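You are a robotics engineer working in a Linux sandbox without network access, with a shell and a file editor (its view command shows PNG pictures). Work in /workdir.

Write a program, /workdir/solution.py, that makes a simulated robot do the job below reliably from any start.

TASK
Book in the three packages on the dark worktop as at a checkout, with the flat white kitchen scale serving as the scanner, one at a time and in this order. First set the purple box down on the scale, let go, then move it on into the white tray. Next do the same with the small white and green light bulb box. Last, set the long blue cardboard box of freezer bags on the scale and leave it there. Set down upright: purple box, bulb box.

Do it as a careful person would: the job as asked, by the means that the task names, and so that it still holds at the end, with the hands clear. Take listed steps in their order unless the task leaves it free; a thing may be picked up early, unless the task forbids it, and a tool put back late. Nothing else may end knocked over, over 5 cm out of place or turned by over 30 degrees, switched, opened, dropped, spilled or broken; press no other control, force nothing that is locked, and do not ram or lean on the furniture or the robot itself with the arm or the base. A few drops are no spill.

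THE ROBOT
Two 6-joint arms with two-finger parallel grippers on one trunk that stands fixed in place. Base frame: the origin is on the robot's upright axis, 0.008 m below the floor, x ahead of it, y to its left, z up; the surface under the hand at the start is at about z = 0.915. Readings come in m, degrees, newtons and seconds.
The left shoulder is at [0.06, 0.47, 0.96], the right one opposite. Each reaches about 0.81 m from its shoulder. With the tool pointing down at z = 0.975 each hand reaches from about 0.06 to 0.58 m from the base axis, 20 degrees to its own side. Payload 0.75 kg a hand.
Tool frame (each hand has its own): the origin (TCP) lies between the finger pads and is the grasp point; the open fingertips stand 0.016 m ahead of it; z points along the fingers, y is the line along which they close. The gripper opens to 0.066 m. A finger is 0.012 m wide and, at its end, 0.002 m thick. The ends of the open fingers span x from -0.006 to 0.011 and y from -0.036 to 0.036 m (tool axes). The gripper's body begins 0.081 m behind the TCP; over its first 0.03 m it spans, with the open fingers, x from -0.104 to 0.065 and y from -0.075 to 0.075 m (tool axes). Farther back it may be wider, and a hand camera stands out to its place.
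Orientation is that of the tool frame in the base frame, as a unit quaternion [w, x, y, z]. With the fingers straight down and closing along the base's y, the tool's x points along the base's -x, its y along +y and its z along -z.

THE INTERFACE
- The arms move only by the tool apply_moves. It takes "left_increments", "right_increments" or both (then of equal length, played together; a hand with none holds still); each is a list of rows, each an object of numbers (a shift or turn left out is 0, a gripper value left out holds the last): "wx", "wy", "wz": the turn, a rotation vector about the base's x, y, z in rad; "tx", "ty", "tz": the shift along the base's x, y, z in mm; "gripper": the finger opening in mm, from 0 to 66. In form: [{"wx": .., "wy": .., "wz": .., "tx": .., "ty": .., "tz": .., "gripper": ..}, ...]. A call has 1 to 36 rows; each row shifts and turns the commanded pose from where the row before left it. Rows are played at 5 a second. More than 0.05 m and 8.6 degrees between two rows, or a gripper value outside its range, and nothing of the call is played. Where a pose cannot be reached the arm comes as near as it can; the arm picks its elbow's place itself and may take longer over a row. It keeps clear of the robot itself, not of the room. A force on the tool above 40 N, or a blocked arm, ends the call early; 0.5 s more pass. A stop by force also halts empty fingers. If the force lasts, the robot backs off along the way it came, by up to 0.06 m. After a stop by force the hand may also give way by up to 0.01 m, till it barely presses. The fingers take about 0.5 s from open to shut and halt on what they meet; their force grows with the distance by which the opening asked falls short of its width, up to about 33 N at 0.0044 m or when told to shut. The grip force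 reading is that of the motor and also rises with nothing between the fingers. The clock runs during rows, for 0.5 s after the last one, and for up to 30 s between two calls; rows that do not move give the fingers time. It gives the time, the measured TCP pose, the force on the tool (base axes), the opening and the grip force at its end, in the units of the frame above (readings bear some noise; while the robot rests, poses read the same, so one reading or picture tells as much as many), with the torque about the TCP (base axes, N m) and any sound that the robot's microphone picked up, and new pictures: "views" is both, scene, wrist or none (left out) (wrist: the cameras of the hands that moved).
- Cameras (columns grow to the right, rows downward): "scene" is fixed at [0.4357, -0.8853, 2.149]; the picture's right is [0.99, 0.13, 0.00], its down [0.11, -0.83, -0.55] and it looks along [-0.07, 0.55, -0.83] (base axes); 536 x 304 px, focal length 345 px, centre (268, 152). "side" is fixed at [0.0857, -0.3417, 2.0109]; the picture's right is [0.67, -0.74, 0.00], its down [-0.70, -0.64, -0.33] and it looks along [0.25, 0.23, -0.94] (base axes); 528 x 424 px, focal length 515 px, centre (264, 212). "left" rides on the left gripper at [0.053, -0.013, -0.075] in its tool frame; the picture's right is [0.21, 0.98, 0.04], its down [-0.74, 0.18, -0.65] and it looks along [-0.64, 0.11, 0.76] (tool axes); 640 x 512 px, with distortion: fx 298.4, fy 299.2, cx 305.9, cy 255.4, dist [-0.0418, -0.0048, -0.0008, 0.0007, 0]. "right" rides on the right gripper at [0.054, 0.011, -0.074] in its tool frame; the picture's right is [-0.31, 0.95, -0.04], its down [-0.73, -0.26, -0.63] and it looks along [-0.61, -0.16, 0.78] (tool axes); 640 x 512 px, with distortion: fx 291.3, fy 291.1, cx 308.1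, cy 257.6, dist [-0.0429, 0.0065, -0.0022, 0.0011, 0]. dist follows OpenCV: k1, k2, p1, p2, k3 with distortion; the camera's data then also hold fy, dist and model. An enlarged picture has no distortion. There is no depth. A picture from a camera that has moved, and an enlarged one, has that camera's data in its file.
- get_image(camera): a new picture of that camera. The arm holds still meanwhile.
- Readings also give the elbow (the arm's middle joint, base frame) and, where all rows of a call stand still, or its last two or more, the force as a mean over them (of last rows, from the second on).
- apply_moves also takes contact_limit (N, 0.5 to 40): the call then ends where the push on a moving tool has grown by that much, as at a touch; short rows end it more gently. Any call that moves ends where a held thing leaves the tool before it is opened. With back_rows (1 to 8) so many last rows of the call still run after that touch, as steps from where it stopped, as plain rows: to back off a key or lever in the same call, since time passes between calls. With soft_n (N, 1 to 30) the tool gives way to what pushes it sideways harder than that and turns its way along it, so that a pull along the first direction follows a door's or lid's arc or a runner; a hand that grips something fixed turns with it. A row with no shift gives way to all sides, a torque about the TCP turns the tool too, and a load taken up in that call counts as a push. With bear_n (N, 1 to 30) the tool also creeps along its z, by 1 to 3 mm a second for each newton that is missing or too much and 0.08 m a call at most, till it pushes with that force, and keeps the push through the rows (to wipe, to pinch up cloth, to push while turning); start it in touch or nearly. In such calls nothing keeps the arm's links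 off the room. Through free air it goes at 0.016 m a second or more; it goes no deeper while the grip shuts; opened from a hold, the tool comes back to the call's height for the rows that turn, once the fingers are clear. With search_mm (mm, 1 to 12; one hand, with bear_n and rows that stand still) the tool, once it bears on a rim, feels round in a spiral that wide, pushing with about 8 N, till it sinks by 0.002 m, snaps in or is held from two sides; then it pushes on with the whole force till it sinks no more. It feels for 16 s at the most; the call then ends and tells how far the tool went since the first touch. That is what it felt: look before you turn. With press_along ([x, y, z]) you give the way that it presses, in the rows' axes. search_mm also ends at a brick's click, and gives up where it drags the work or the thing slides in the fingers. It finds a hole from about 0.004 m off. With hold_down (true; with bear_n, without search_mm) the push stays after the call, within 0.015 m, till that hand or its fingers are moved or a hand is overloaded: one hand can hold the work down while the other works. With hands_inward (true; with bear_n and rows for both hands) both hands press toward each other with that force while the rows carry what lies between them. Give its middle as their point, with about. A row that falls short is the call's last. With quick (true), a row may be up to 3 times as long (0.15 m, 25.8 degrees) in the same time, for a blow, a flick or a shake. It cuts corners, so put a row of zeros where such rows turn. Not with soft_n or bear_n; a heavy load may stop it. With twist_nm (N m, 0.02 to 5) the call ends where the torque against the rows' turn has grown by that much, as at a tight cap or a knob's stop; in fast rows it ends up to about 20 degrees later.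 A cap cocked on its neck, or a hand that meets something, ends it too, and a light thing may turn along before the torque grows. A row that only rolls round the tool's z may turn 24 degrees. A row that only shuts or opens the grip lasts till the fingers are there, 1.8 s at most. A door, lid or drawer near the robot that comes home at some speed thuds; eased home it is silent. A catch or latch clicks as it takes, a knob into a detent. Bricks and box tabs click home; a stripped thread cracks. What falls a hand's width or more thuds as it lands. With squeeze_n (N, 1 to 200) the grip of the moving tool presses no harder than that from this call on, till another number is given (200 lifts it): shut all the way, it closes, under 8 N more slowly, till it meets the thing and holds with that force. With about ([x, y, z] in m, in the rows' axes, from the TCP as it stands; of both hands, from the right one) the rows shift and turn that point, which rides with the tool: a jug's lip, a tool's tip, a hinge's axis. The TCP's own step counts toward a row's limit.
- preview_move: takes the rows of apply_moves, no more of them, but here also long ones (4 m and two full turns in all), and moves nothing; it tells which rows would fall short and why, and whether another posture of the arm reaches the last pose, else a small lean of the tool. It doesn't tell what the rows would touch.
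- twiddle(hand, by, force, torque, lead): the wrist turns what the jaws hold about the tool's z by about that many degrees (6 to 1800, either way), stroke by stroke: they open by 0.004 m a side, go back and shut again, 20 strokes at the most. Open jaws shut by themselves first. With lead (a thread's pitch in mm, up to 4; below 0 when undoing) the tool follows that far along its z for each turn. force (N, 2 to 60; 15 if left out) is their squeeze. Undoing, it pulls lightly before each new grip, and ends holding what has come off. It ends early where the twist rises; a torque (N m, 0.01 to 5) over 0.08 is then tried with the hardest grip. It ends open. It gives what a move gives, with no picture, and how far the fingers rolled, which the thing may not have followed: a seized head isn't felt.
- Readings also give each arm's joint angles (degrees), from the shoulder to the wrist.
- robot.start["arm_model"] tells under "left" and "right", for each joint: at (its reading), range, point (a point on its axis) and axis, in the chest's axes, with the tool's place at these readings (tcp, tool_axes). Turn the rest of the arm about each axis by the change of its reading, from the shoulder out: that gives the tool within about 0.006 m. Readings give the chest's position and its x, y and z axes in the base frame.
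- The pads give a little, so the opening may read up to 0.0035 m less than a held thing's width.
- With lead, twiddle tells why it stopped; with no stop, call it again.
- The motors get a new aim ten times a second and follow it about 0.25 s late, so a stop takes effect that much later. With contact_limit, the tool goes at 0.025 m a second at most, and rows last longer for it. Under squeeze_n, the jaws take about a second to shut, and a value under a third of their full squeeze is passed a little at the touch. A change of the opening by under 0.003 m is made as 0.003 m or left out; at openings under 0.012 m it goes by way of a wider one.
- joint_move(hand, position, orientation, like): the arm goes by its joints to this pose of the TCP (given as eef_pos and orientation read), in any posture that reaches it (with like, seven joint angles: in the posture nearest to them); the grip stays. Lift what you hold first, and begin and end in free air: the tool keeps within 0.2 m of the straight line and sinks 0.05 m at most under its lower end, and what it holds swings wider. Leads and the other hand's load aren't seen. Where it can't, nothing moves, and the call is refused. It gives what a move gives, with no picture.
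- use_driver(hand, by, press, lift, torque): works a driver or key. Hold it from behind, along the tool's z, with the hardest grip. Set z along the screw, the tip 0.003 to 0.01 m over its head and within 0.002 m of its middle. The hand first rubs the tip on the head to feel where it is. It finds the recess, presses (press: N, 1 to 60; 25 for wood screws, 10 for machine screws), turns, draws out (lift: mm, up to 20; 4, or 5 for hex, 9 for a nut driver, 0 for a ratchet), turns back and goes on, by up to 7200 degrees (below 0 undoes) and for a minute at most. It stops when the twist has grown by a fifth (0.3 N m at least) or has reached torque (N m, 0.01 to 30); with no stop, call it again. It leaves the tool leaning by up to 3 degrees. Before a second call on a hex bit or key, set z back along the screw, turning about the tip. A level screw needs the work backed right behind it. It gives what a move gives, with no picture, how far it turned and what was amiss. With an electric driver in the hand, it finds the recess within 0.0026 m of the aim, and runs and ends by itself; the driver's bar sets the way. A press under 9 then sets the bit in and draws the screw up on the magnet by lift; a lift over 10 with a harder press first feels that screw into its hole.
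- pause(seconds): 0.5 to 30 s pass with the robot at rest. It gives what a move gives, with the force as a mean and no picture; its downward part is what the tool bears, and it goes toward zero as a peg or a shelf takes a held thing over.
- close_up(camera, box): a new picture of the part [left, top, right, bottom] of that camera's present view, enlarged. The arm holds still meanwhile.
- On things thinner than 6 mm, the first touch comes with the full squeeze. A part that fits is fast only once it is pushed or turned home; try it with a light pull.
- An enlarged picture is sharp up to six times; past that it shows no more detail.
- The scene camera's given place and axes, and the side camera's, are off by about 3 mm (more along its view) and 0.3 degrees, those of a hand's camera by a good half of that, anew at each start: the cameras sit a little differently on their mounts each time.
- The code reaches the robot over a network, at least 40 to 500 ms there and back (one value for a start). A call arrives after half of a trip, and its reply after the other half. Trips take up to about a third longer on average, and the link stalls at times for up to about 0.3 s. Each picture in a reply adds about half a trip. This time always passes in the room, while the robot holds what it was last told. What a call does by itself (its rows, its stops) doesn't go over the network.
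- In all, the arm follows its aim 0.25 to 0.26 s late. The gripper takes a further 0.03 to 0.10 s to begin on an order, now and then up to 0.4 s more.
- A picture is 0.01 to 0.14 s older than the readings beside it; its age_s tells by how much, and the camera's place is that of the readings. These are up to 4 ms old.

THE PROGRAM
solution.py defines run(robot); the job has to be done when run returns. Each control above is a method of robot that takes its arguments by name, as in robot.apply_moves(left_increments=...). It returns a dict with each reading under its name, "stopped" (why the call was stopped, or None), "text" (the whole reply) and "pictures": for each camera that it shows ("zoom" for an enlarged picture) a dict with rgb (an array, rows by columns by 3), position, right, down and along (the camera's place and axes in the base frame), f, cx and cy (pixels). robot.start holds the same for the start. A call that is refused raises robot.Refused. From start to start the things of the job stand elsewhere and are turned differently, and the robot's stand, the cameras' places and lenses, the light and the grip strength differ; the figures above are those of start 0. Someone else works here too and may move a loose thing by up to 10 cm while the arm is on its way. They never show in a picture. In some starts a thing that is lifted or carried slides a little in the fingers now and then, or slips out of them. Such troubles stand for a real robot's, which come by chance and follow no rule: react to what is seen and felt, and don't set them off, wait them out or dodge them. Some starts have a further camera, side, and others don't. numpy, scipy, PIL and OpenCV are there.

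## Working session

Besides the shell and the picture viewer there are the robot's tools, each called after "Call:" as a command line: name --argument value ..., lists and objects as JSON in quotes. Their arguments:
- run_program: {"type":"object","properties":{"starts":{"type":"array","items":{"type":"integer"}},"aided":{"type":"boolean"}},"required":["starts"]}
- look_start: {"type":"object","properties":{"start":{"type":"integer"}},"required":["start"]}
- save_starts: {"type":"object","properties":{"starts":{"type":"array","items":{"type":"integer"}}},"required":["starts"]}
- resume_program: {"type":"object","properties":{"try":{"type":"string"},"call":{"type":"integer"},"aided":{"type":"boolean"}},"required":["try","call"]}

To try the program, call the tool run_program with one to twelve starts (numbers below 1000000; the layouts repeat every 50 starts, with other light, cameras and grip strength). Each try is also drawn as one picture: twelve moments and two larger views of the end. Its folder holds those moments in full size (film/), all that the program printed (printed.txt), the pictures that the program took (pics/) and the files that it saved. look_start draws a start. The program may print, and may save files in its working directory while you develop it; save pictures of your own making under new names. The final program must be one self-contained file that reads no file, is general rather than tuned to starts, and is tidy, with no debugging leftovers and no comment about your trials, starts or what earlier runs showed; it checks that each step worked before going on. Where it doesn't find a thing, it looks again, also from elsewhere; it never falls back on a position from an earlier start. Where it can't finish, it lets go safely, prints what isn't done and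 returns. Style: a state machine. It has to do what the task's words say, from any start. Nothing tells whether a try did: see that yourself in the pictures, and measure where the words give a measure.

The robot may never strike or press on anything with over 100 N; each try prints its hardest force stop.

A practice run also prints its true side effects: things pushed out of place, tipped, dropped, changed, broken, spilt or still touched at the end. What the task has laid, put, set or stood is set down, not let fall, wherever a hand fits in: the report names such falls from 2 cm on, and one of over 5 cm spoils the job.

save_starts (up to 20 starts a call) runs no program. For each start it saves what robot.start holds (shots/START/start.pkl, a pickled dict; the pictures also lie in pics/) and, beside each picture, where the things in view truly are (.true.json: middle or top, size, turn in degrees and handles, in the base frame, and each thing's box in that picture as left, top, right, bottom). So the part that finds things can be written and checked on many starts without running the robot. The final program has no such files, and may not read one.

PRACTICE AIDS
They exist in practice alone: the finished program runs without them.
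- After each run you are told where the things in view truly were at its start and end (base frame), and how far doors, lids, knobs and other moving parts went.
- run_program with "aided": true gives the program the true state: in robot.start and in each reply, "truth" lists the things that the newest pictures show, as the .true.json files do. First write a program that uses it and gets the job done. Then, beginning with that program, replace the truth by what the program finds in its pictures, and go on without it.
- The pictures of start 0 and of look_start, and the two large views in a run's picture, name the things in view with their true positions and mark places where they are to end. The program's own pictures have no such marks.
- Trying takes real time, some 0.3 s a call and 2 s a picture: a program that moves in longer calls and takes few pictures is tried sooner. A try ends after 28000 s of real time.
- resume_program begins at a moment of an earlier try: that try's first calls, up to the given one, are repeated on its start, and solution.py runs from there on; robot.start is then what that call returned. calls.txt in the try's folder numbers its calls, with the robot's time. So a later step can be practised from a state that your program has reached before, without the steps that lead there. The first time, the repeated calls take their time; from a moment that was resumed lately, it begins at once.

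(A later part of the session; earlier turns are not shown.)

View /workdir/runs/022_start164/film.png

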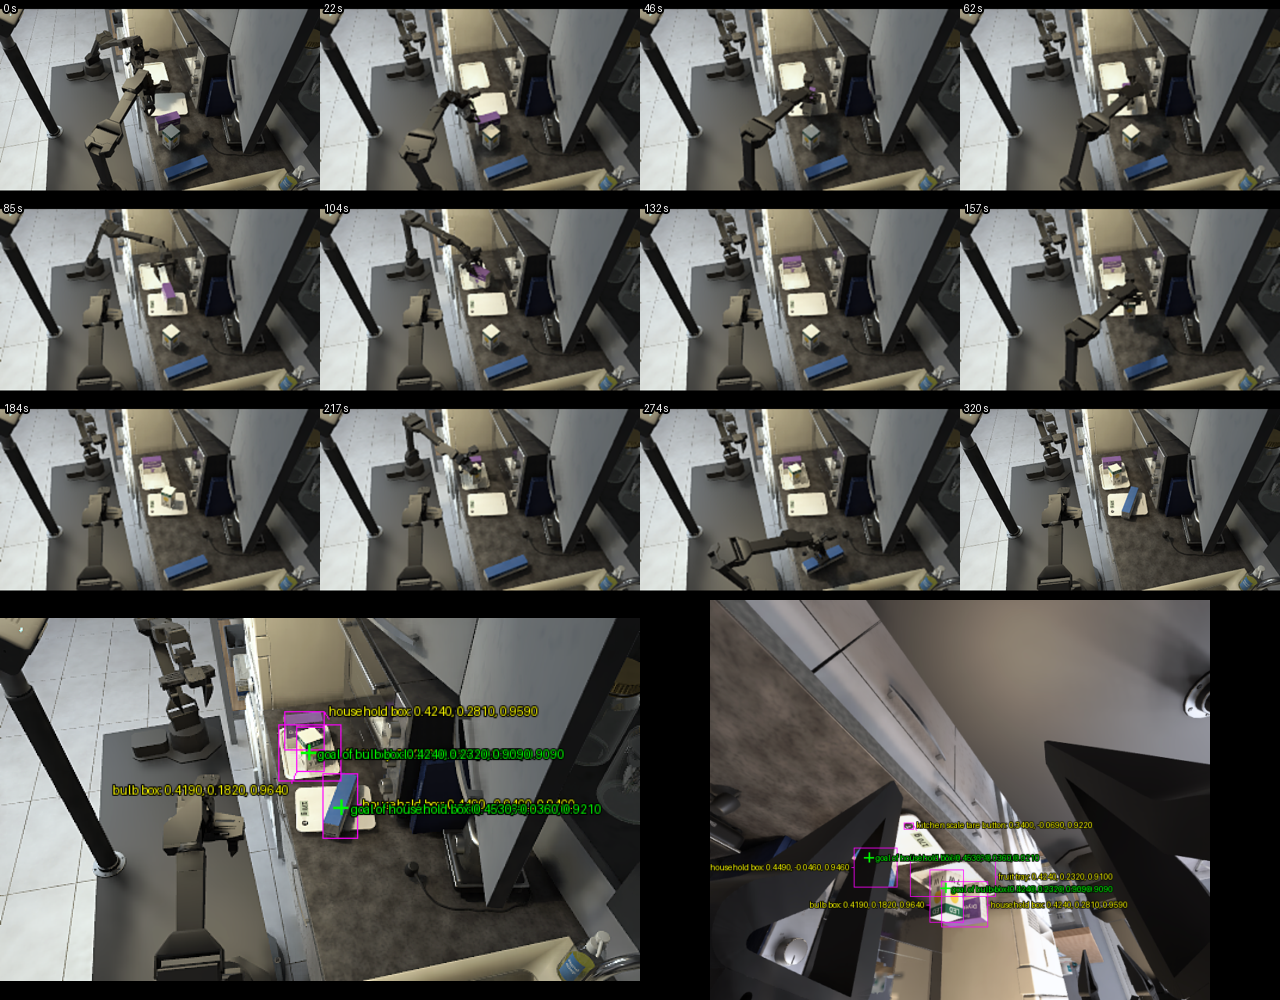

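Call:
run_program --starts '[176,182,183,188,165,172]'

```text
start 176: the program ran to its end; ended at 315 s after 229 calls; force stops 0; side effects: none; picture: runs/023_start176/film.png
truly, at the start (base frame, m): household box middle [0.307, -0.183, 0.962], turned 126.0 degrees; kitchen scale pan top [0.398, 0.008, 0.93], turned -89.0 degrees; fruit tray top [0.376, 0.242, 0.918], turned -98.0 degrees; bulb box middle [0.281, -0.288, 0.967], turned 5.0 degrees; household box middle [0.36, -0.415, 0.937], turned 31.0 degrees; kitchen scale tare button middle [0.295, -0.049, 0.931], slid to -0.0 (shut 0.0, open 0.002); kitchen scale middle [0.38, 0.008, 0.921], turned -89.0 degrees; mini oven function dial middle [0.512, -0.06, 1.129], turned to 0.0 degrees (shut 0.0, open 140.0); mini oven timer dial middle [0.512, -0.06, 1.033], turned to 0.0 degrees (shut 0.0, open 240.0); mini oven temperature dial middle [0.512, -0.06, 1.224], turned to 0.0 degrees (shut 0.0, open 240.0); fruit tray middle [0.376, 0.242, 0.919], turned -98.0 degrees; blender plug middle [0.521, -0.289, 0.936], turned 5.0 degrees; mini oven door middle [0.538, 0.218, 1.124], turned to 0.0 degrees (shut 0.0, open 86.0); blender speed dial middle [0.626, -0.275, 1.012], turned to 0.0 degrees (shut 0.0, open 120.0); drill bit case middle [0.675, -0.146, 1.043], turned -92.0 degrees; drill bit case lid middle [0.674, -0.124, 1.043], turned to 0.0 degrees (shut 0.0, open 100.0)
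truly, at the end (base frame, m): household box middle [0.387, 0.289, 0.968], turned -8.0 degrees; kitchen scale pan top [0.398, 0.008, 0.93], turned -89.0 degrees; fruit tray top [0.378, 0.24, 0.918], turned -98.0 degrees; bulb box middle [0.373, 0.19, 0.973], turned -8.0 degrees; household box middle [0.39, 0.005, 0.955], turned 62.0 degrees; kitchen scale tare button middle [0.295, -0.049, 0.931], slid to -0.0 (shut 0.0, open 0.002); fruit tray middle [0.378, 0.24, 0.919], turned -98.0 degrees; kitchen scale middle [0.38, 0.008, 0.921], turned -89.0 degrees; mini oven door middle [0.538, 0.218, 1.124], turned to 0.0 degrees (shut 0.0, open 86.0)
truly, parts that move: kitchen scale tare button slides from 0 (shut) to 2 (open) mm: -0 at the start, -0 to -0 on the way, -0 at the end; mini oven function dial turns from 0 (shut) to 140 (open) degrees: 0 at the start, 0 to 0 on the way, 0 at the end; mini oven timer dial turns from 0 (shut) to 240 (open) degrees: 0 at the start, 0 to 0 on the way, 0 at the end; mini oven temperature dial turns from 0 (shut) to 240 (open) degrees: 0 at the start, 0 to 0 on the way, 0 at the end; mini oven door turns from 0 (shut) to 86 (open) degrees: 0 at the start, 0 to 0 on the way, 0 at the end; blender speed dial turns from 0 (shut) to 120 (open) degrees: 0 at the start, 0 to 0 on the way, 0 at the end; drill bit case lid turns from 0 (shut) to 100 (open) degrees: 0 at the start, 0 to 0 on the way, 0 at the end; worktop drawer slides from 0 (shut) to 400 (open) mm: 0 at the start, 0 to 0 on the way, 0 at the end
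done: purple box, scale
done: purple box, tray
done: bulb box, scale
done: bulb box, tray
done: blue box, scale

start 182: the program ran to its end; ended at 400 s after 250 calls; force stops 0; side effects: none; picture: runs/023_start182/film.png
truly, at the start (base frame, m): household box middle [0.364, -0.096, 0.962], turned -145.0 degrees; kitchen scale pan top [0.409, 0.078, 0.93], turned -86.0 degrees; fruit tray top [0.357, 0.298, 0.918], turned -88.0 degrees; bulb box middle [0.45, -0.239, 0.967], turned -136.0 degrees; household box middle [0.397, -0.373, 0.937], turned -148.0 degrees; kitchen scale middle [0.391, 0.077, 0.921], turned -86.0 degrees; kitchen scale tare button middle [0.308, 0.017, 0.932], slid to -0.0 (shut 0.0, open 0.002); mini oven function dial middle [0.526, 0.032, 1.13], turned to 0.0 degrees (shut 0.0, open 140.0); fruit tray middle [0.357, 0.298, 0.919], turned -88.0 degrees; mini oven door middle [0.53, 0.311, 1.125], turned to 0.0 degrees (shut 0.0, open 86.0); mini oven timer dial middle [0.526, 0.032, 1.033], turned to 0.0 degrees (shut 0.0, open 240.0); mini oven temperature dial middle [0.526, 0.032, 1.224], turned to 0.0 degrees (shut 0.0, open 240.0); blender plug middle [0.591, -0.174, 0.937], turned -8.0 degrees; worktop drawer middle [0.481, 0.182, 0.766], slid to 0.0 (shut 0.0, open 0.4); mini oven rack middle [0.69, 0.32, 1.086], slid to 0.0 (shut 0.0, open 0.14); blender speed dial middle [0.656, -0.173, 1.012], turned to 0.0 degrees (shut 0.0, open 120.0)
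truly, at the end (base frame, m): household box middle [0.358, 0.358, 0.968], turned 2.0 degrees; kitchen scale pan top [0.409, 0.078, 0.93], turned -86.0 degrees; fruit tray top [0.358, 0.298, 0.918], turned -88.0 degrees; bulb box middle [0.364, 0.246, 0.973], turned -97.0 degrees; household box middle [0.393, 0.046, 0.955], turned -116.0 degrees; fruit tray middle [0.358, 0.298, 0.919], turned -88.0 degrees; kitchen scale tare button middle [0.308, 0.017, 0.932], slid to -0.0 (shut 0.0, open 0.002); kitchen scale middle [0.391, 0.077, 0.921], turned -86.0 degrees; mini oven door middle [0.53, 0.311, 1.125], turned to 0.0 degrees (shut 0.0, open 86.0)
truly, parts that move: kitchen scale tare button slides from 0 (shut) to 2 (open) mm: -0 at the start, -0 to -0 on the way, -0 at the end; mini oven function dial turns from 0 (shut) to 140 (open) degrees: 0 at the start, 0 to 0 on the way, 0 at the end; mini oven door turns from 0 (shut) to 86 (open) degrees: 0 at the start, 0 to 0 on the way, 0 at the end; mini oven timer dial turns from 0 (shut) to 240 (open) degrees: 0 at the start, 0 to 0 on the way, 0 at the end; mini oven temperature dial turns from 0 (shut) to 240 (open) degrees: 0 at the start, 0 to 0 on the way, 0 at the end; worktop drawer slides from 0 (shut) to 400 (open) mm: 0 at the start, 0 to 0 on the way, 0 at the end; mini oven rack slides from 0 (shut) to 140 (open) mm: 0 at the start, 0 to 0 on the way, 0 at the end; blender speed dial turns from 0 (shut) to 120 (open) degrees: 0 at the start, 0 to 0 on the way, 0 at the end
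done: purple box, scale
the purple box slid in the fingers
done: purple box, tray
done: bulb box, scale
done: bulb box, tray
done: blue box, scale

start 183: the program ran to its end; ended at 301 s after 234 calls; force stops 0; side effects: none; picture: runs/023_start183/film.png
truly, at the start (base frame, m): household box middle [0.503, -0.183, 0.95], turned -177.0 degrees; kitchen scale pan top [0.462, -0.002, 0.918], turned -84.0 degrees; fruit tray top [0.405, 0.253, 0.906], turned -91.0 degrees; bulb box middle [0.392, -0.314, 0.955], turned -141.0 degrees; household box middle [0.512, -0.432, 0.925], turned -140.0 degrees; kitchen scale tare button middle [0.365, -0.068, 0.919], slid to -0.0 (shut 0.0, open 0.002); kitchen scale middle [0.444, -0.004, 0.909], turned -84.0 degrees; fruit tray middle [0.405, 0.253, 0.907], turned -91.0 degrees; mini oven door middle [0.584, 0.227, 1.112], turned to 0.0 degrees (shut 0.0, open 86.0); mini oven function dial middle [0.584, -0.052, 1.117], turned to 0.0 degrees (shut 0.0, open 140.0); mini oven timer dial middle [0.584, -0.052, 1.021], turned to 0.0 degrees (shut 0.0, open 240.0); mini oven temperature dial middle [0.584, -0.052, 1.212], turned to 0.0 degrees (shut 0.0, open 240.0); worktop drawer middle [0.537, 0.097, 0.754], slid to 0.0 (shut 0.0, open 0.4)
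truly, at the end (base frame, m): household box middle [0.401, 0.3, 0.956], turned -1.0 degrees; kitchen scale pan top [0.462, -0.002, 0.918], turned -84.0 degrees; fruit tray top [0.407, 0.253, 0.906], turned -91.0 degrees; bulb box middle [0.402, 0.198, 0.961], turned -73.0 degrees; household box middle [0.458, -0.006, 0.943], turned -113.0 degrees; fruit tray middle [0.407, 0.253, 0.907], turned -91.0 degrees; kitchen scale tare button middle [0.365, -0.068, 0.919], slid to -0.0 (shut 0.0, open 0.002); washing machine power button middle [0.278, 0.562, 0.832], slid to -0.0 (shut 0.0, open 0.003)
truly, parts that move: kitchen scale tare button slides from 0 (shut) to 2 (open) mm: -0 at the start, -0 to -0 on the way, -0 at the end; mini oven door turns from 0 (shut) to 86 (open) degrees: 0 at the start, 0 to 0 on the way, 0 at the end; mini oven function dial turns from 0 (shut) to 140 (open) degrees: 0 at the start, 0 to 0 on the way, 0 at the end; mini oven timer dial turns from 0 (shut) to 240 (open) degrees: 0 at the start, 0 to 0 on the way, 0 at the end; mini oven temperature dial turns from 0 (shut) to 240 (open) degrees: 0 at the start, 0 to 0 on the way, 0 at the end; worktop drawer slides from 0 (shut) to 400 (open) mm: 0 at the start, 0 to 0 on the way, 0 at the end; drill bit case lid turns from 0 (shut) to 100 (open) degrees: -0 at the start, -0 to -0 on the way, -0 at the end; blender speed dial turns from 0 (shut) to 120 (open) degrees: 0 at the start, 0 to 0 on the way, 0 at the end
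done: purple box, scale
done: purple box, tray
done: bulb box, scale
done: bulb box, tray
done: blue box, scale

start 188: the program ran to its end; ended at 329 s after 242 calls; force stops 0; side effects: none; picture: runs/023_start188/film.png
truly, at the start (base frame, m): household box middle [0.483, -0.172, 0.959], turned -16.0 degrees; kitchen scale pan top [0.446, -0.006, 0.927], turned -99.0 degrees; fruit tray top [0.425, 0.24, 0.915], turned -82.0 degrees; bulb box middle [0.423, -0.282, 0.964], turned -157.0 degrees; household box middle [0.336, -0.41, 0.934], turned 90.0 degrees; kitchen scale tare button middle [0.335, -0.045, 0.928], slid to -0.0 (shut 0.0, open 0.002); kitchen scale middle [0.428, -0.004, 0.918], turned -99.0 degrees; fruit tray middle [0.425, 0.24, 0.916], turned -82.0 degrees; mini oven function dial middle [0.564, -0.045, 1.126], turned to 0.0 degrees (shut 0.0, open 140.0); mini oven timer dial middle [0.564, -0.045, 1.03], turned to 0.0 degrees (shut 0.0, open 240.0); mini oven door middle [0.582, 0.233, 1.121], turned to 0.0 degrees (shut 0.0, open 86.0); mini oven temperature dial middle [0.564, -0.045, 1.221], turned to 0.0 degrees (shut 0.0, open 240.0); worktop drawer middle [0.526, 0.107, 0.763], slid to 0.0 (shut 0.0, open 0.4)
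truly, at the end (base frame, m): household box middle [0.414, 0.287, 0.965], turned -173.0 degrees; kitchen scale pan top [0.446, -0.006, 0.927], turned -99.0 degrees; fruit tray top [0.426, 0.24, 0.915], turned -82.0 degrees; bulb box middle [0.43, 0.189, 0.97], turned -162.0 degrees; household box middle [0.443, -0.011, 0.952], turned 61.0 degrees; kitchen scale tare button middle [0.335, -0.045, 0.928], slid to -0.0 (shut 0.0, open 0.002); fruit tray middle [0.426, 0.24, 0.916], turned -82.0 degrees
truly, parts that move: kitchen scale tare button slides from 0 (shut) to 2 (open) mm: -0 at the start, -0 to -0 on the way, -0 at the end; mini oven function dial turns from 0 (shut) to 140 (open) degrees: 0 at the start, 0 to 0 on the way, 0 at the end; mini oven timer dial turns from 0 (shut) to 240 (open) degrees: 0 at the start, 0 to 0 on the way, 0 at the end; mini oven door turns from 0 (shut) to 86 (open) degrees: 0 at the start, 0 to 0 on the way, 0 at the end; mini oven temperature dial turns from 0 (shut) to 240 (open) degrees: 0 at the start, 0 to 0 on the way, 0 at the end; worktop drawer slides from 0 (shut) to 400 (open) mm: 0 at the start, 0 to 0 on the way, 0 at the end; blender speed dial turns from 0 (shut) to 120 (open) degrees: 0 at the start, 0 to 0 on the way, 0 at the end; drill bit case lid turns from 0 (shut) to 100 (open) degrees: 0 at the start, 0 to 0 on the way, 0 at the end
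the purple box slid in the fingers
done: purple box, scale
the purple box slid in the fingers
done: purple box, tray
done: bulb box, scale
done: bulb box, tray
approach: the blue box is not where it was
done: blue box, scale

start 165: the program ran to its end; ended at 459 s after 283 calls; force stops 0; side effects: none; picture: runs/023_start165/film.png
truly, at the start (base frame, m): household box middle [0.53, -0.089, 0.95], turned 58.0 degrees; kitchen scale pan top [0.547, 0.084, 0.918], turned -95.0 degrees; fruit tray top [0.49, 0.34, 0.906], turned -80.0 degrees; bulb box middle [0.56, -0.193, 0.955], turned -159.0 degrees; household box middle [0.555, -0.289, 0.925], turned 163.0 degrees; kitchen scale tare button middle [0.439, 0.037, 0.919], slid to -0.0 (shut 0.0, open 0.002); kitchen scale middle [0.529, 0.085, 0.909], turned -95.0 degrees; fruit tray middle [0.49, 0.34, 0.907], turned -80.0 degrees; mini oven function dial middle [0.672, 0.055, 1.117], turned to 0.0 degrees (shut 0.0, open 140.0); mini oven timer dial middle [0.672, 0.055, 1.021], turned to 0.0 degrees (shut 0.0, open 240.0); mini oven door middle [0.658, 0.334, 1.112], turned to 0.0 degrees (shut 0.0, open 86.0); mini oven temperature dial middle [0.672, 0.055, 1.212], turned to 0.0 degrees (shut 0.0, open 240.0)
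truly, at the end (base frame, m): household box middle [0.479, 0.383, 0.956], turned -171.0 degrees; kitchen scale pan top [0.547, 0.084, 0.918], turned -95.0 degrees; fruit tray top [0.491, 0.34, 0.906], turned -80.0 degrees; bulb box middle [0.5, 0.287, 0.961], turned -61.0 degrees; household box middle [0.534, 0.08, 0.943], turned -125.0 degrees
truly, parts that move: kitchen scale tare button slides from 0 (shut) to 2 (open) mm: -0 at the start, -0 to -0 on the way, -0 at the end; mini oven function dial turns from 0 (shut) to 140 (open) degrees: 0 at the start, 0 to 0 on the way, 0 at the end; mini oven timer dial turns from 0 (shut) to 240 (open) degrees: 0 at the start, 0 to 0 on the way, 0 at the end; mini oven door turns from 0 (shut) to 86 (open) degrees: 0 at the start, 0 to 0 on the way, 0 at the end; mini oven temperature dial turns from 0 (shut) to 240 (open) degrees: 0 at the start, 0 to 0 on the way, 0 at the end; blender speed dial turns from 0 (shut) to 120 (open) degrees: 0 at the start, 0 to 0 on the way, 0 at the end; worktop drawer slides from 0 (shut) to 400 (open) mm: 0 at the start, 0 to 0 on the way, 0 at the end; drill bit case lid turns from 0 (shut) to 100 (open) degrees: 0 at the start, 0 to 0 on the way, 0 at the end
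done: purple box, scale
done: purple box, tray
approach: the bulb box is not where it was
the bulb box slid in the fingers
done: bulb box, scale
done: bulb box, tray
done: blue box, scale

start 172: the program ran to its end; ended at 367 s after 264 calls; force stops 0; side effects: none; picture: runs/023_start172/film.png
truly, at the start (base frame, m): household box middle [0.499, -0.135, 0.953], turned -135.0 degrees; kitchen scale pan top [0.513, 0.052, 0.921], turned -88.0 degrees; fruit tray top [0.465, 0.296, 0.909], turned -89.0 degrees; bulb box middle [0.381, -0.233, 0.958], turned -79.0 degrees; household box middle [0.433, -0.365, 0.928], turned 158.0 degrees; kitchen scale tare button middle [0.411, -0.006, 0.922], slid to -0.0 (shut 0.0, open 0.002); fruit tray middle [0.465, 0.296, 0.91], turned -89.0 degrees; kitchen scale middle [0.495, 0.052, 0.912], turned -88.0 degrees; mini oven door middle [0.638, 0.276, 1.115], turned to 0.0 degrees (shut 0.0, open 86.0); mini oven function dial middle [0.618, -0.002, 1.12], turned to 0.0 degrees (shut 0.0, open 140.0); mini oven timer dial middle [0.618, -0.002, 1.024], turned to 0.0 degrees (shut 0.0, open 240.0); mini oven temperature dial middle [0.618, -0.002, 1.215], turned to 0.0 degrees (shut 0.0, open 240.0); worktop drawer middle [0.581, 0.15, 0.757], slid to 0.0 (shut 0.0, open 0.4)
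truly, at the end (base frame, m): household box middle [0.462, 0.345, 0.959], turned 1.0 degrees; kitchen scale pan top [0.513, 0.052, 0.921], turned -88.0 degrees; fruit tray top [0.467, 0.296, 0.909], turned -89.0 degrees; bulb box middle [0.467, 0.244, 0.964], turned -80.0 degrees; household box middle [0.488, 0.029, 0.946], turned -118.0 degrees; fruit tray middle [0.467, 0.296, 0.91], turned -89.0 degrees
truly, parts that move: kitchen scale tare button slides from 0 (shut) to 2 (open) mm: -0 at the start, -0 to -0 on the way, -0 at the end; mini oven door turns from 0 (shut) to 86 (open) degrees: 0 at the start, 0 to 0 on the way, 0 at the end; mini oven function dial turns from 0 (shut) to 140 (open) degrees: 0 at the start, 0 to 0 on the way, 0 at the end; mini oven timer dial turns from 0 (shut) to 240 (open) degrees: 0 at the start, 0 to 0 on the way, 0 at the end; mini oven temperature dial turns from 0 (shut) to 240 (open) degrees: 0 at the start, 0 to 0 on the way, 0 at the end; worktop drawer slides from 0 (shut) to 400 (open) mm: 0 at the start, 0 to 0 on the way, 0 at the end; blender speed dial turns from 0 (shut) to 120 (open) degrees: 0 at the start, 0 to 0 on the way, 0 at the end; drill bit case lid turns from 0 (shut) to 100 (open) degrees: -0 at the start, -0 to -0 on the way, -0 at the end
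done: purple box, scale
done: purple box, tray
done: bulb box, scale
done: bulb box, tray
done: blue box, scale
```

Call:
run_program --starts '[40,41,42,43,44]'

```text
start 40: the program ran to its end; ended at 279 s after 217 calls; force stops 0; side effects: none; picture: runs/024_start40/film.png
truly, at the start (base frame, m): household box middle [0.466, -0.243, 0.951], turned -101.0 degrees; kitchen scale pan top [0.429, -0.061, 0.919], turned -98.0 degrees; fruit tray top [0.404, 0.177, 0.907], turned -95.0 degrees; bulb box middle [0.316, -0.346, 0.956], turned -114.0 degrees; household box middle [0.375, -0.491, 0.926], turned -2.0 degrees; kitchen scale tare button middle [0.318, -0.101, 0.92], slid to -0.0 (shut 0.0, open 0.002); kitchen scale middle [0.411, -0.058, 0.91], turned -98.0 degrees; blender plug middle [0.576, -0.302, 0.925], turned 25.0 degrees; fruit tray middle [0.404, 0.177, 0.908], turned -95.0 degrees; mini oven function dial middle [0.546, -0.109, 1.118], turned to 0.0 degrees (shut 0.0, open 140.0); mini oven timer dial middle [0.546, -0.109, 1.022], turned to 0.0 degrees (shut 0.0, open 240.0); blender speed dial middle [0.661, -0.323, 1.001], turned to 0.0 degrees (shut 0.0, open 120.0); mini oven temperature dial middle [0.546, -0.109, 1.213], turned to 0.0 degrees (shut 0.0, open 240.0); mini oven door middle [0.572, 0.169, 1.113], turned to 0.0 degrees (shut 0.0, open 86.0); blender jug middle [0.729, -0.366, 1.165], turned -104.0 degrees; blender jug rotor middle [0.735, -0.341, 1.087], turned to 0.0 degrees (shut 0.0, open 360.0)
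truly, at the end (base frame, m): household box middle [0.401, 0.223, 0.957], turned -5.0 degrees; kitchen scale pan top [0.429, -0.061, 0.919], turned -98.0 degrees; fruit tray top [0.405, 0.176, 0.907], turned -95.0 degrees; bulb box middle [0.399, 0.122, 0.962], turned -76.0 degrees; household box middle [0.427, -0.069, 0.944], turned 63.0 degrees; kitchen scale tare button middle [0.318, -0.101, 0.92], slid to -0.0 (shut 0.0, open 0.002); fruit tray middle [0.405, 0.176, 0.908], turned -95.0 degrees; kitchen scale middle [0.411, -0.058, 0.91], turned -98.0 degrees; washing machine power button middle [0.298, 0.532, 0.833], slid to -0.0 (shut 0.0, open 0.003)
truly, parts that move: kitchen scale tare button slides from 0 (shut) to 2 (open) mm: -0 at the start, -0 to -0 on the way, -0 at the end; mini oven function dial turns from 0 (shut) to 140 (open) degrees: 0 at the start, 0 to 0 on the way, 0 at the end; mini oven timer dial turns from 0 (shut) to 240 (open) degrees: 0 at the start, 0 to 0 on the way, 0 at the end; blender speed dial turns from 0 (shut) to 120 (open) degrees: 0 at the start, 0 to 0 on the way, 0 at the end; mini oven temperature dial turns from 0 (shut) to 240 (open) degrees: 0 at the start, 0 to 0 on the way, 0 at the end; mini oven door turns from 0 (shut) to 86 (open) degrees: 0 at the start, 0 to 0 on the way, 0 at the end; blender jug rotor turns from 0 (shut) to 360 (open) degrees: 0 at the start, 0 to 0 on the way, 0 at the end; worktop drawer slides from 0 (shut) to 400 (open) mm: 0 at the start, 0 to 0 on the way, 0 at the end
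done: purple box, scale
done: purple box, tray
done: bulb box, scale
done: bulb box, tray
done: blue box, scale

start 41: the program ran to its end; ended at 398 s after 272 calls; force stops 0; side effects: none; picture: runs/024_start41/film.png
truly, at the start (base frame, m): household box middle [0.44, -0.105, 0.963], turned -92.0 degrees; kitchen scale pan top [0.475, 0.08, 0.931], turned -87.0 degrees; fruit tray top [0.418, 0.319, 0.919], turned -83.0 degrees; bulb box middle [0.453, -0.238, 0.968], turned 124.0 degrees; household box middle [0.484, -0.348, 0.938], turned -9.0 degrees; kitchen scale tare button middle [0.374, 0.019, 0.932], slid to -0.0 (shut 0.0, open 0.002); kitchen scale middle [0.457, 0.079, 0.922], turned -87.0 degrees; fruit tray middle [0.418, 0.319, 0.92], turned -83.0 degrees; mini oven door middle [0.585, 0.314, 1.125], turned to 0.0 degrees (shut 0.0, open 86.0); mini oven function dial middle [0.592, 0.035, 1.13], turned to 0.0 degrees (shut 0.0, open 140.0); mini oven timer dial middle [0.592, 0.035, 1.034], turned to 0.0 degrees (shut 0.0, open 240.0); mini oven temperature dial middle [0.592, 0.035, 1.225], turned to 0.0 degrees (shut 0.0, open 240.0); worktop drawer middle [0.541, 0.183, 0.767], slid to 0.0 (shut 0.0, open 0.4)
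truly, at the end (base frame, m): household box middle [0.41, 0.377, 0.969], turned 7.0 degrees; kitchen scale pan top [0.475, 0.08, 0.931], turned -87.0 degrees; fruit tray top [0.42, 0.319, 0.919], turned -83.0 degrees; bulb box middle [0.427, 0.271, 0.974], turned -73.0 degrees; household box middle [0.45, 0.052, 0.956], turned 63.0 degrees; fruit tray middle [0.42, 0.319, 0.92], turned -83.0 degrees; kitchen scale tare button middle [0.374, 0.019, 0.932], slid to -0.0 (shut 0.0, open 0.002)
truly, parts that move: kitchen scale tare button slides from 0 (shut) to 2 (open) mm: -0 at the start, -0 to -0 on the way, -0 at the end; mini oven door turns from 0 (shut) to 86 (open) degrees: 0 at the start, 0 to 0 on the way, 0 at the end; mini oven function dial turns from 0 (shut) to 140 (open) degrees: 0 at the start, 0 to 0 on the way, 0 at the end; mini oven timer dial turns from 0 (shut) to 240 (open) degrees: 0 at the start, 0 to 0 on the way, 0 at the end; mini oven temperature dial turns from 0 (shut) to 240 (open) degrees: 0 at the start, 0 to 0 on the way, 0 at the end; worktop drawer slides from 0 (shut) to 400 (open) mm: 0 at the start, 0 to 0 on the way, 0 at the end; drill bit case lid turns from 0 (shut) to 100 (open) degrees: 0 at the start, 0 to 0 on the way, 0 at the end; mini oven rack slides from 0 (shut) to 140 (open) mm: 0 at the start, 0 to 0 on the way, 0 at the end
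done: purple box, scale
done: purple box, tray
done: bulb box, scale
done: bulb box, tray
the blue box slid in the fingers
done: blue box, scale

start 42: the program ran to its end; ended at 423 s after 289 calls; force stops 0; side effects: none; picture: runs/024_start42/film.png
truly, at the start (base frame, m): household box middle [0.39, -0.193, 0.965], turned 0.0 degrees; kitchen scale pan top [0.446, 0.003, 0.933], turned -95.0 degrees; fruit tray top [0.405, 0.247, 0.921], turned -82.0 degrees; bulb box middle [0.343, -0.292, 0.97], turned 47.0 degrees; household box middle [0.427, -0.444, 0.94], turned 173.0 degrees; kitchen scale tare button middle [0.337, -0.042, 0.934], slid to -0.0 (shut 0.0, open 0.002); kitchen scale middle [0.428, 0.005, 0.924], turned -95.0 degrees; mini oven function dial middle [0.56, -0.036, 1.132], turned to 0.0 degrees (shut 0.0, open 140.0); fruit tray middle [0.405, 0.247, 0.922], turned -82.0 degrees; mini oven timer dial middle [0.56, -0.036, 1.036], turned to 0.0 degrees (shut 0.0, open 240.0); mini oven temperature dial middle [0.56, -0.036, 1.227], turned to 0.0 degrees (shut 0.0, open 240.0); mini oven door middle [0.572, 0.242, 1.127], turned to 0.0 degrees (shut 0.0, open 86.0); blender plug middle [0.626, -0.229, 0.939], turned -14.0 degrees; blender speed dial middle [0.684, -0.245, 1.015], turned to 0.0 degrees (shut 0.0, open 120.0); worktop drawer middle [0.519, 0.115, 0.769], slid to 0.0 (shut 0.0, open 0.4); drill bit case middle [0.75, -0.118, 1.046], turned -88.0 degrees
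truly, at the end (base frame, m): household box middle [0.396, 0.294, 0.971], turned -172.0 degrees; kitchen scale pan top [0.446, 0.003, 0.933], turned -95.0 degrees; fruit tray top [0.406, 0.247, 0.921], turned -82.0 degrees; bulb box middle [0.412, 0.195, 0.976], turned 19.0 degrees; household box middle [0.444, 0.001, 0.958], turned -115.0 degrees; fruit tray middle [0.406, 0.247, 0.922], turned -82.0 degrees; kitchen scale tare button middle [0.337, -0.042, 0.934], slid to -0.0 (shut 0.0, open 0.002)
truly, parts that move: kitchen scale tare button slides from 0 (shut) to 2 (open) mm: -0 at the start, -0 to -0 on the way, -0 at the end; mini oven function dial turns from 0 (shut) to 140 (open) degrees: 0 at the start, 0 to 0 on the way, 0 at the end; mini oven timer dial turns from 0 (shut) to 240 (open) degrees: 0 at the start, 0 to 0 on the way, 0 at the end; mini oven temperature dial turns from 0 (shut) to 240 (open) degrees: 0 at the start, 0 to 0 on the way, 0 at the end; mini oven door turns from 0 (shut) to 86 (open) degrees: 0 at the start, 0 to 0 on the way, 0 at the end; blender speed dial turns from 0 (shut) to 120 (open) degrees: 0 at the start, 0 to 0 on the way, 0 at the end; worktop drawer slides from 0 (shut) to 400 (open) mm: 0 at the start, 0 to 0 on the way, 0 at the end; drill bit case lid turns from 0 (shut) to 100 (open) degrees: 0 at the start, 0 to 0 on the way, 0 at the end
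the purple box slid in the fingers
done: purple box, scale
done: purple box, tray
approach: the bulb box is not where it was
done: bulb box, scale
done: bulb box, tray
done: blue box, scale

start 43: the program ran to its end; ended at 291 s after 233 calls; force stops 0; side effects: none; picture: runs/024_start43/film.png
truly, at the start (base frame, m): household box middle [0.484, -0.117, 0.95], turned 139.0 degrees; kitchen scale pan top [0.464, 0.064, 0.918], turned -83.0 degrees; fruit tray top [0.431, 0.29, 0.906], turned -86.0 degrees; bulb box middle [0.442, -0.262, 0.955], turned -9.0 degrees; household box middle [0.49, -0.406, 0.925], turned -6.0 degrees; kitchen scale tare button middle [0.367, -0.003, 0.919], slid to -0.0 (shut 0.0, open 0.002); kitchen scale middle [0.446, 0.061, 0.909], turned -83.0 degrees; mini oven function dial middle [0.589, 0.011, 1.117], turned to 0.0 degrees (shut 0.0, open 140.0); fruit tray middle [0.431, 0.29, 0.907], turned -86.0 degrees; mini oven temperature dial middle [0.589, 0.011, 1.212], turned to 0.0 degrees (shut 0.0, open 240.0); mini oven timer dial middle [0.589, 0.011, 1.021], turned to 0.0 degrees (shut 0.0, open 240.0); mini oven door middle [0.593, 0.29, 1.112], turned to 0.0 degrees (shut 0.0, open 86.0)
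truly, at the end (base frame, m): household box middle [0.429, 0.335, 0.956], turned -176.0 degrees; kitchen scale pan top [0.464, 0.064, 0.918], turned -83.0 degrees; bulb box middle [0.436, 0.236, 0.961], turned -85.0 degrees; household box middle [0.449, 0.048, 0.943], turned 66.0 degrees; fruit tray middle [0.432, 0.289, 0.907], turned -86.0 degrees; kitchen scale tare button middle [0.367, -0.003, 0.919], slid to -0.0 (shut 0.0, open 0.002)
truly, parts that move: kitchen scale tare button slides from 0 (shut) to 2 (open) mm: -0 at the start, -0 to -0 on the way, -0 at the end; mini oven function dial turns from 0 (shut) to 140 (open) degrees: 0 at the start, 0 to 0 on the way, 0 at the end; mini oven temperature dial turns from 0 (shut) to 240 (open) degrees: 0 at the start, 0 to 0 on the way, 0 at the end; mini oven timer dial turns from 0 (shut) to 240 (open) degrees: 0 at the start, 0 to 0 on the way, 0 at the end; mini oven door turns from 0 (shut) to 86 (open) degrees: 0 at the start, 0 to 0 on the way, 0 at the end; worktop drawer slides from 0 (shut) to 400 (open) mm: 0 at the start, 0 to 0 on the way, 0 at the end; mini oven rack slides from 0 (shut) to 140 (open) mm: 0 at the start, 0 to 0 on the way, 0 at the end; drill bit case lid turns from 0 (shut) to 100 (open) degrees: 0 at the start, 0 to 0 on the way, 0 at the end
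done: purple box, scale
done: purple box, tray
done: bulb box, scale
done: bulb box, tray
done: blue box, scale

start 44: the program ran to its end; ended at 362 s after 256 calls; force stops 0; side effects: none; picture: runs/024_start44/film.png
truly, at the start (base frame, m): household box middle [0.413, -0.269, 0.958], turned -33.0 degrees; kitchen scale pan top [0.461, -0.068, 0.926], turned -89.0 degrees; fruit tray top [0.446, 0.166, 0.914], turned -85.0 degrees; bulb box middle [0.399, -0.436, 0.963], turned 160.0 degrees; household box middle [0.361, -0.536, 0.933], turned -5.0 degrees; kitchen scale tare button middle [0.358, -0.124, 0.927], slid to -0.0 (shut 0.0, open 0.002); mini oven function dial middle [0.579, -0.125, 1.125], turned to 0.0 degrees (shut 0.0, open 140.0); kitchen scale middle [0.443, -0.068, 0.917], turned -89.0 degrees; mini oven timer dial middle [0.579, -0.125, 1.029], turned to 0.0 degrees (shut 0.0, open 240.0); mini oven temperature dial middle [0.579, -0.125, 1.22], turned to 0.0 degrees (shut 0.0, open 240.0); blender plug middle [0.582, -0.354, 0.932], turned 4.0 degrees; washing machine power button middle [0.348, 0.522, 0.84], slid to -0.0 (shut 0.0, open 0.003); fruit tray middle [0.446, 0.166, 0.915], turned -85.0 degrees; washing machine start button middle [0.348, 0.522, 0.793], slid to -0.0 (shut 0.0, open 0.003); blender speed dial middle [0.688, -0.342, 1.008], turned to 0.0 degrees (shut 0.0, open 120.0); washing machine delay button middle [0.351, 0.571, 0.783], slid to -0.0 (shut 0.0, open 0.003)
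truly, at the end (base frame, m): household box middle [0.437, 0.214, 0.964], turned -176.0 degrees; kitchen scale pan top [0.461, -0.068, 0.926], turned -89.0 degrees; fruit tray top [0.447, 0.166, 0.914], turned -85.0 degrees; bulb box middle [0.449, 0.114, 0.969], turned 23.0 degrees; household box middle [0.459, -0.076, 0.951], turned 71.0 degrees; kitchen scale tare button middle [0.358, -0.124, 0.927], slid to -0.0 (shut 0.0, open 0.002); fruit tray middle [0.447, 0.166, 0.915], turned -85.0 degrees; kitchen scale middle [0.443, -0.068, 0.917], turned -89.0 degrees
truly, parts that move: kitchen scale tare button slides from 0 (shut) to 2 (open) mm: -0 at the start, -0 to -0 on the way, -0 at the end; mini oven function dial turns from 0 (shut) to 140 (open) degrees: 0 at the start, 0 to 0 on the way, 0 at the end; mini oven timer dial turns from 0 (shut) to 240 (open) degrees: 0 at the start, 0 to 0 on the way, 0 at the end; mini oven temperature dial turns from 0 (shut) to 240 (open) degrees: 0 at the start, 0 to 0 on the way, 0 at the end; washing machine power button slides from 0 (shut) to 3 (open) mm: -0 at the start, -0 to -0 on the way, -0 at the end; washing machine start button slides from 0 (shut) to 3 (open) mm: -0 at the start, -0 to -0 on the way, -0 at the end; blender speed dial turns from 0 (shut) to 120 (open) degrees: 0 at the start, 0 to 0 on the way, 0 at the end; washing machine delay button slides from 0 (shut) to 3 (open) mm: -0 at the start, -0 to -0 on the way, -0 at the end
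done: purple box, scale
done: purple box, tray
approach: the bulb box is not where it was
done: bulb box, scale
done: bulb box, tray
done: blue box, scale
```

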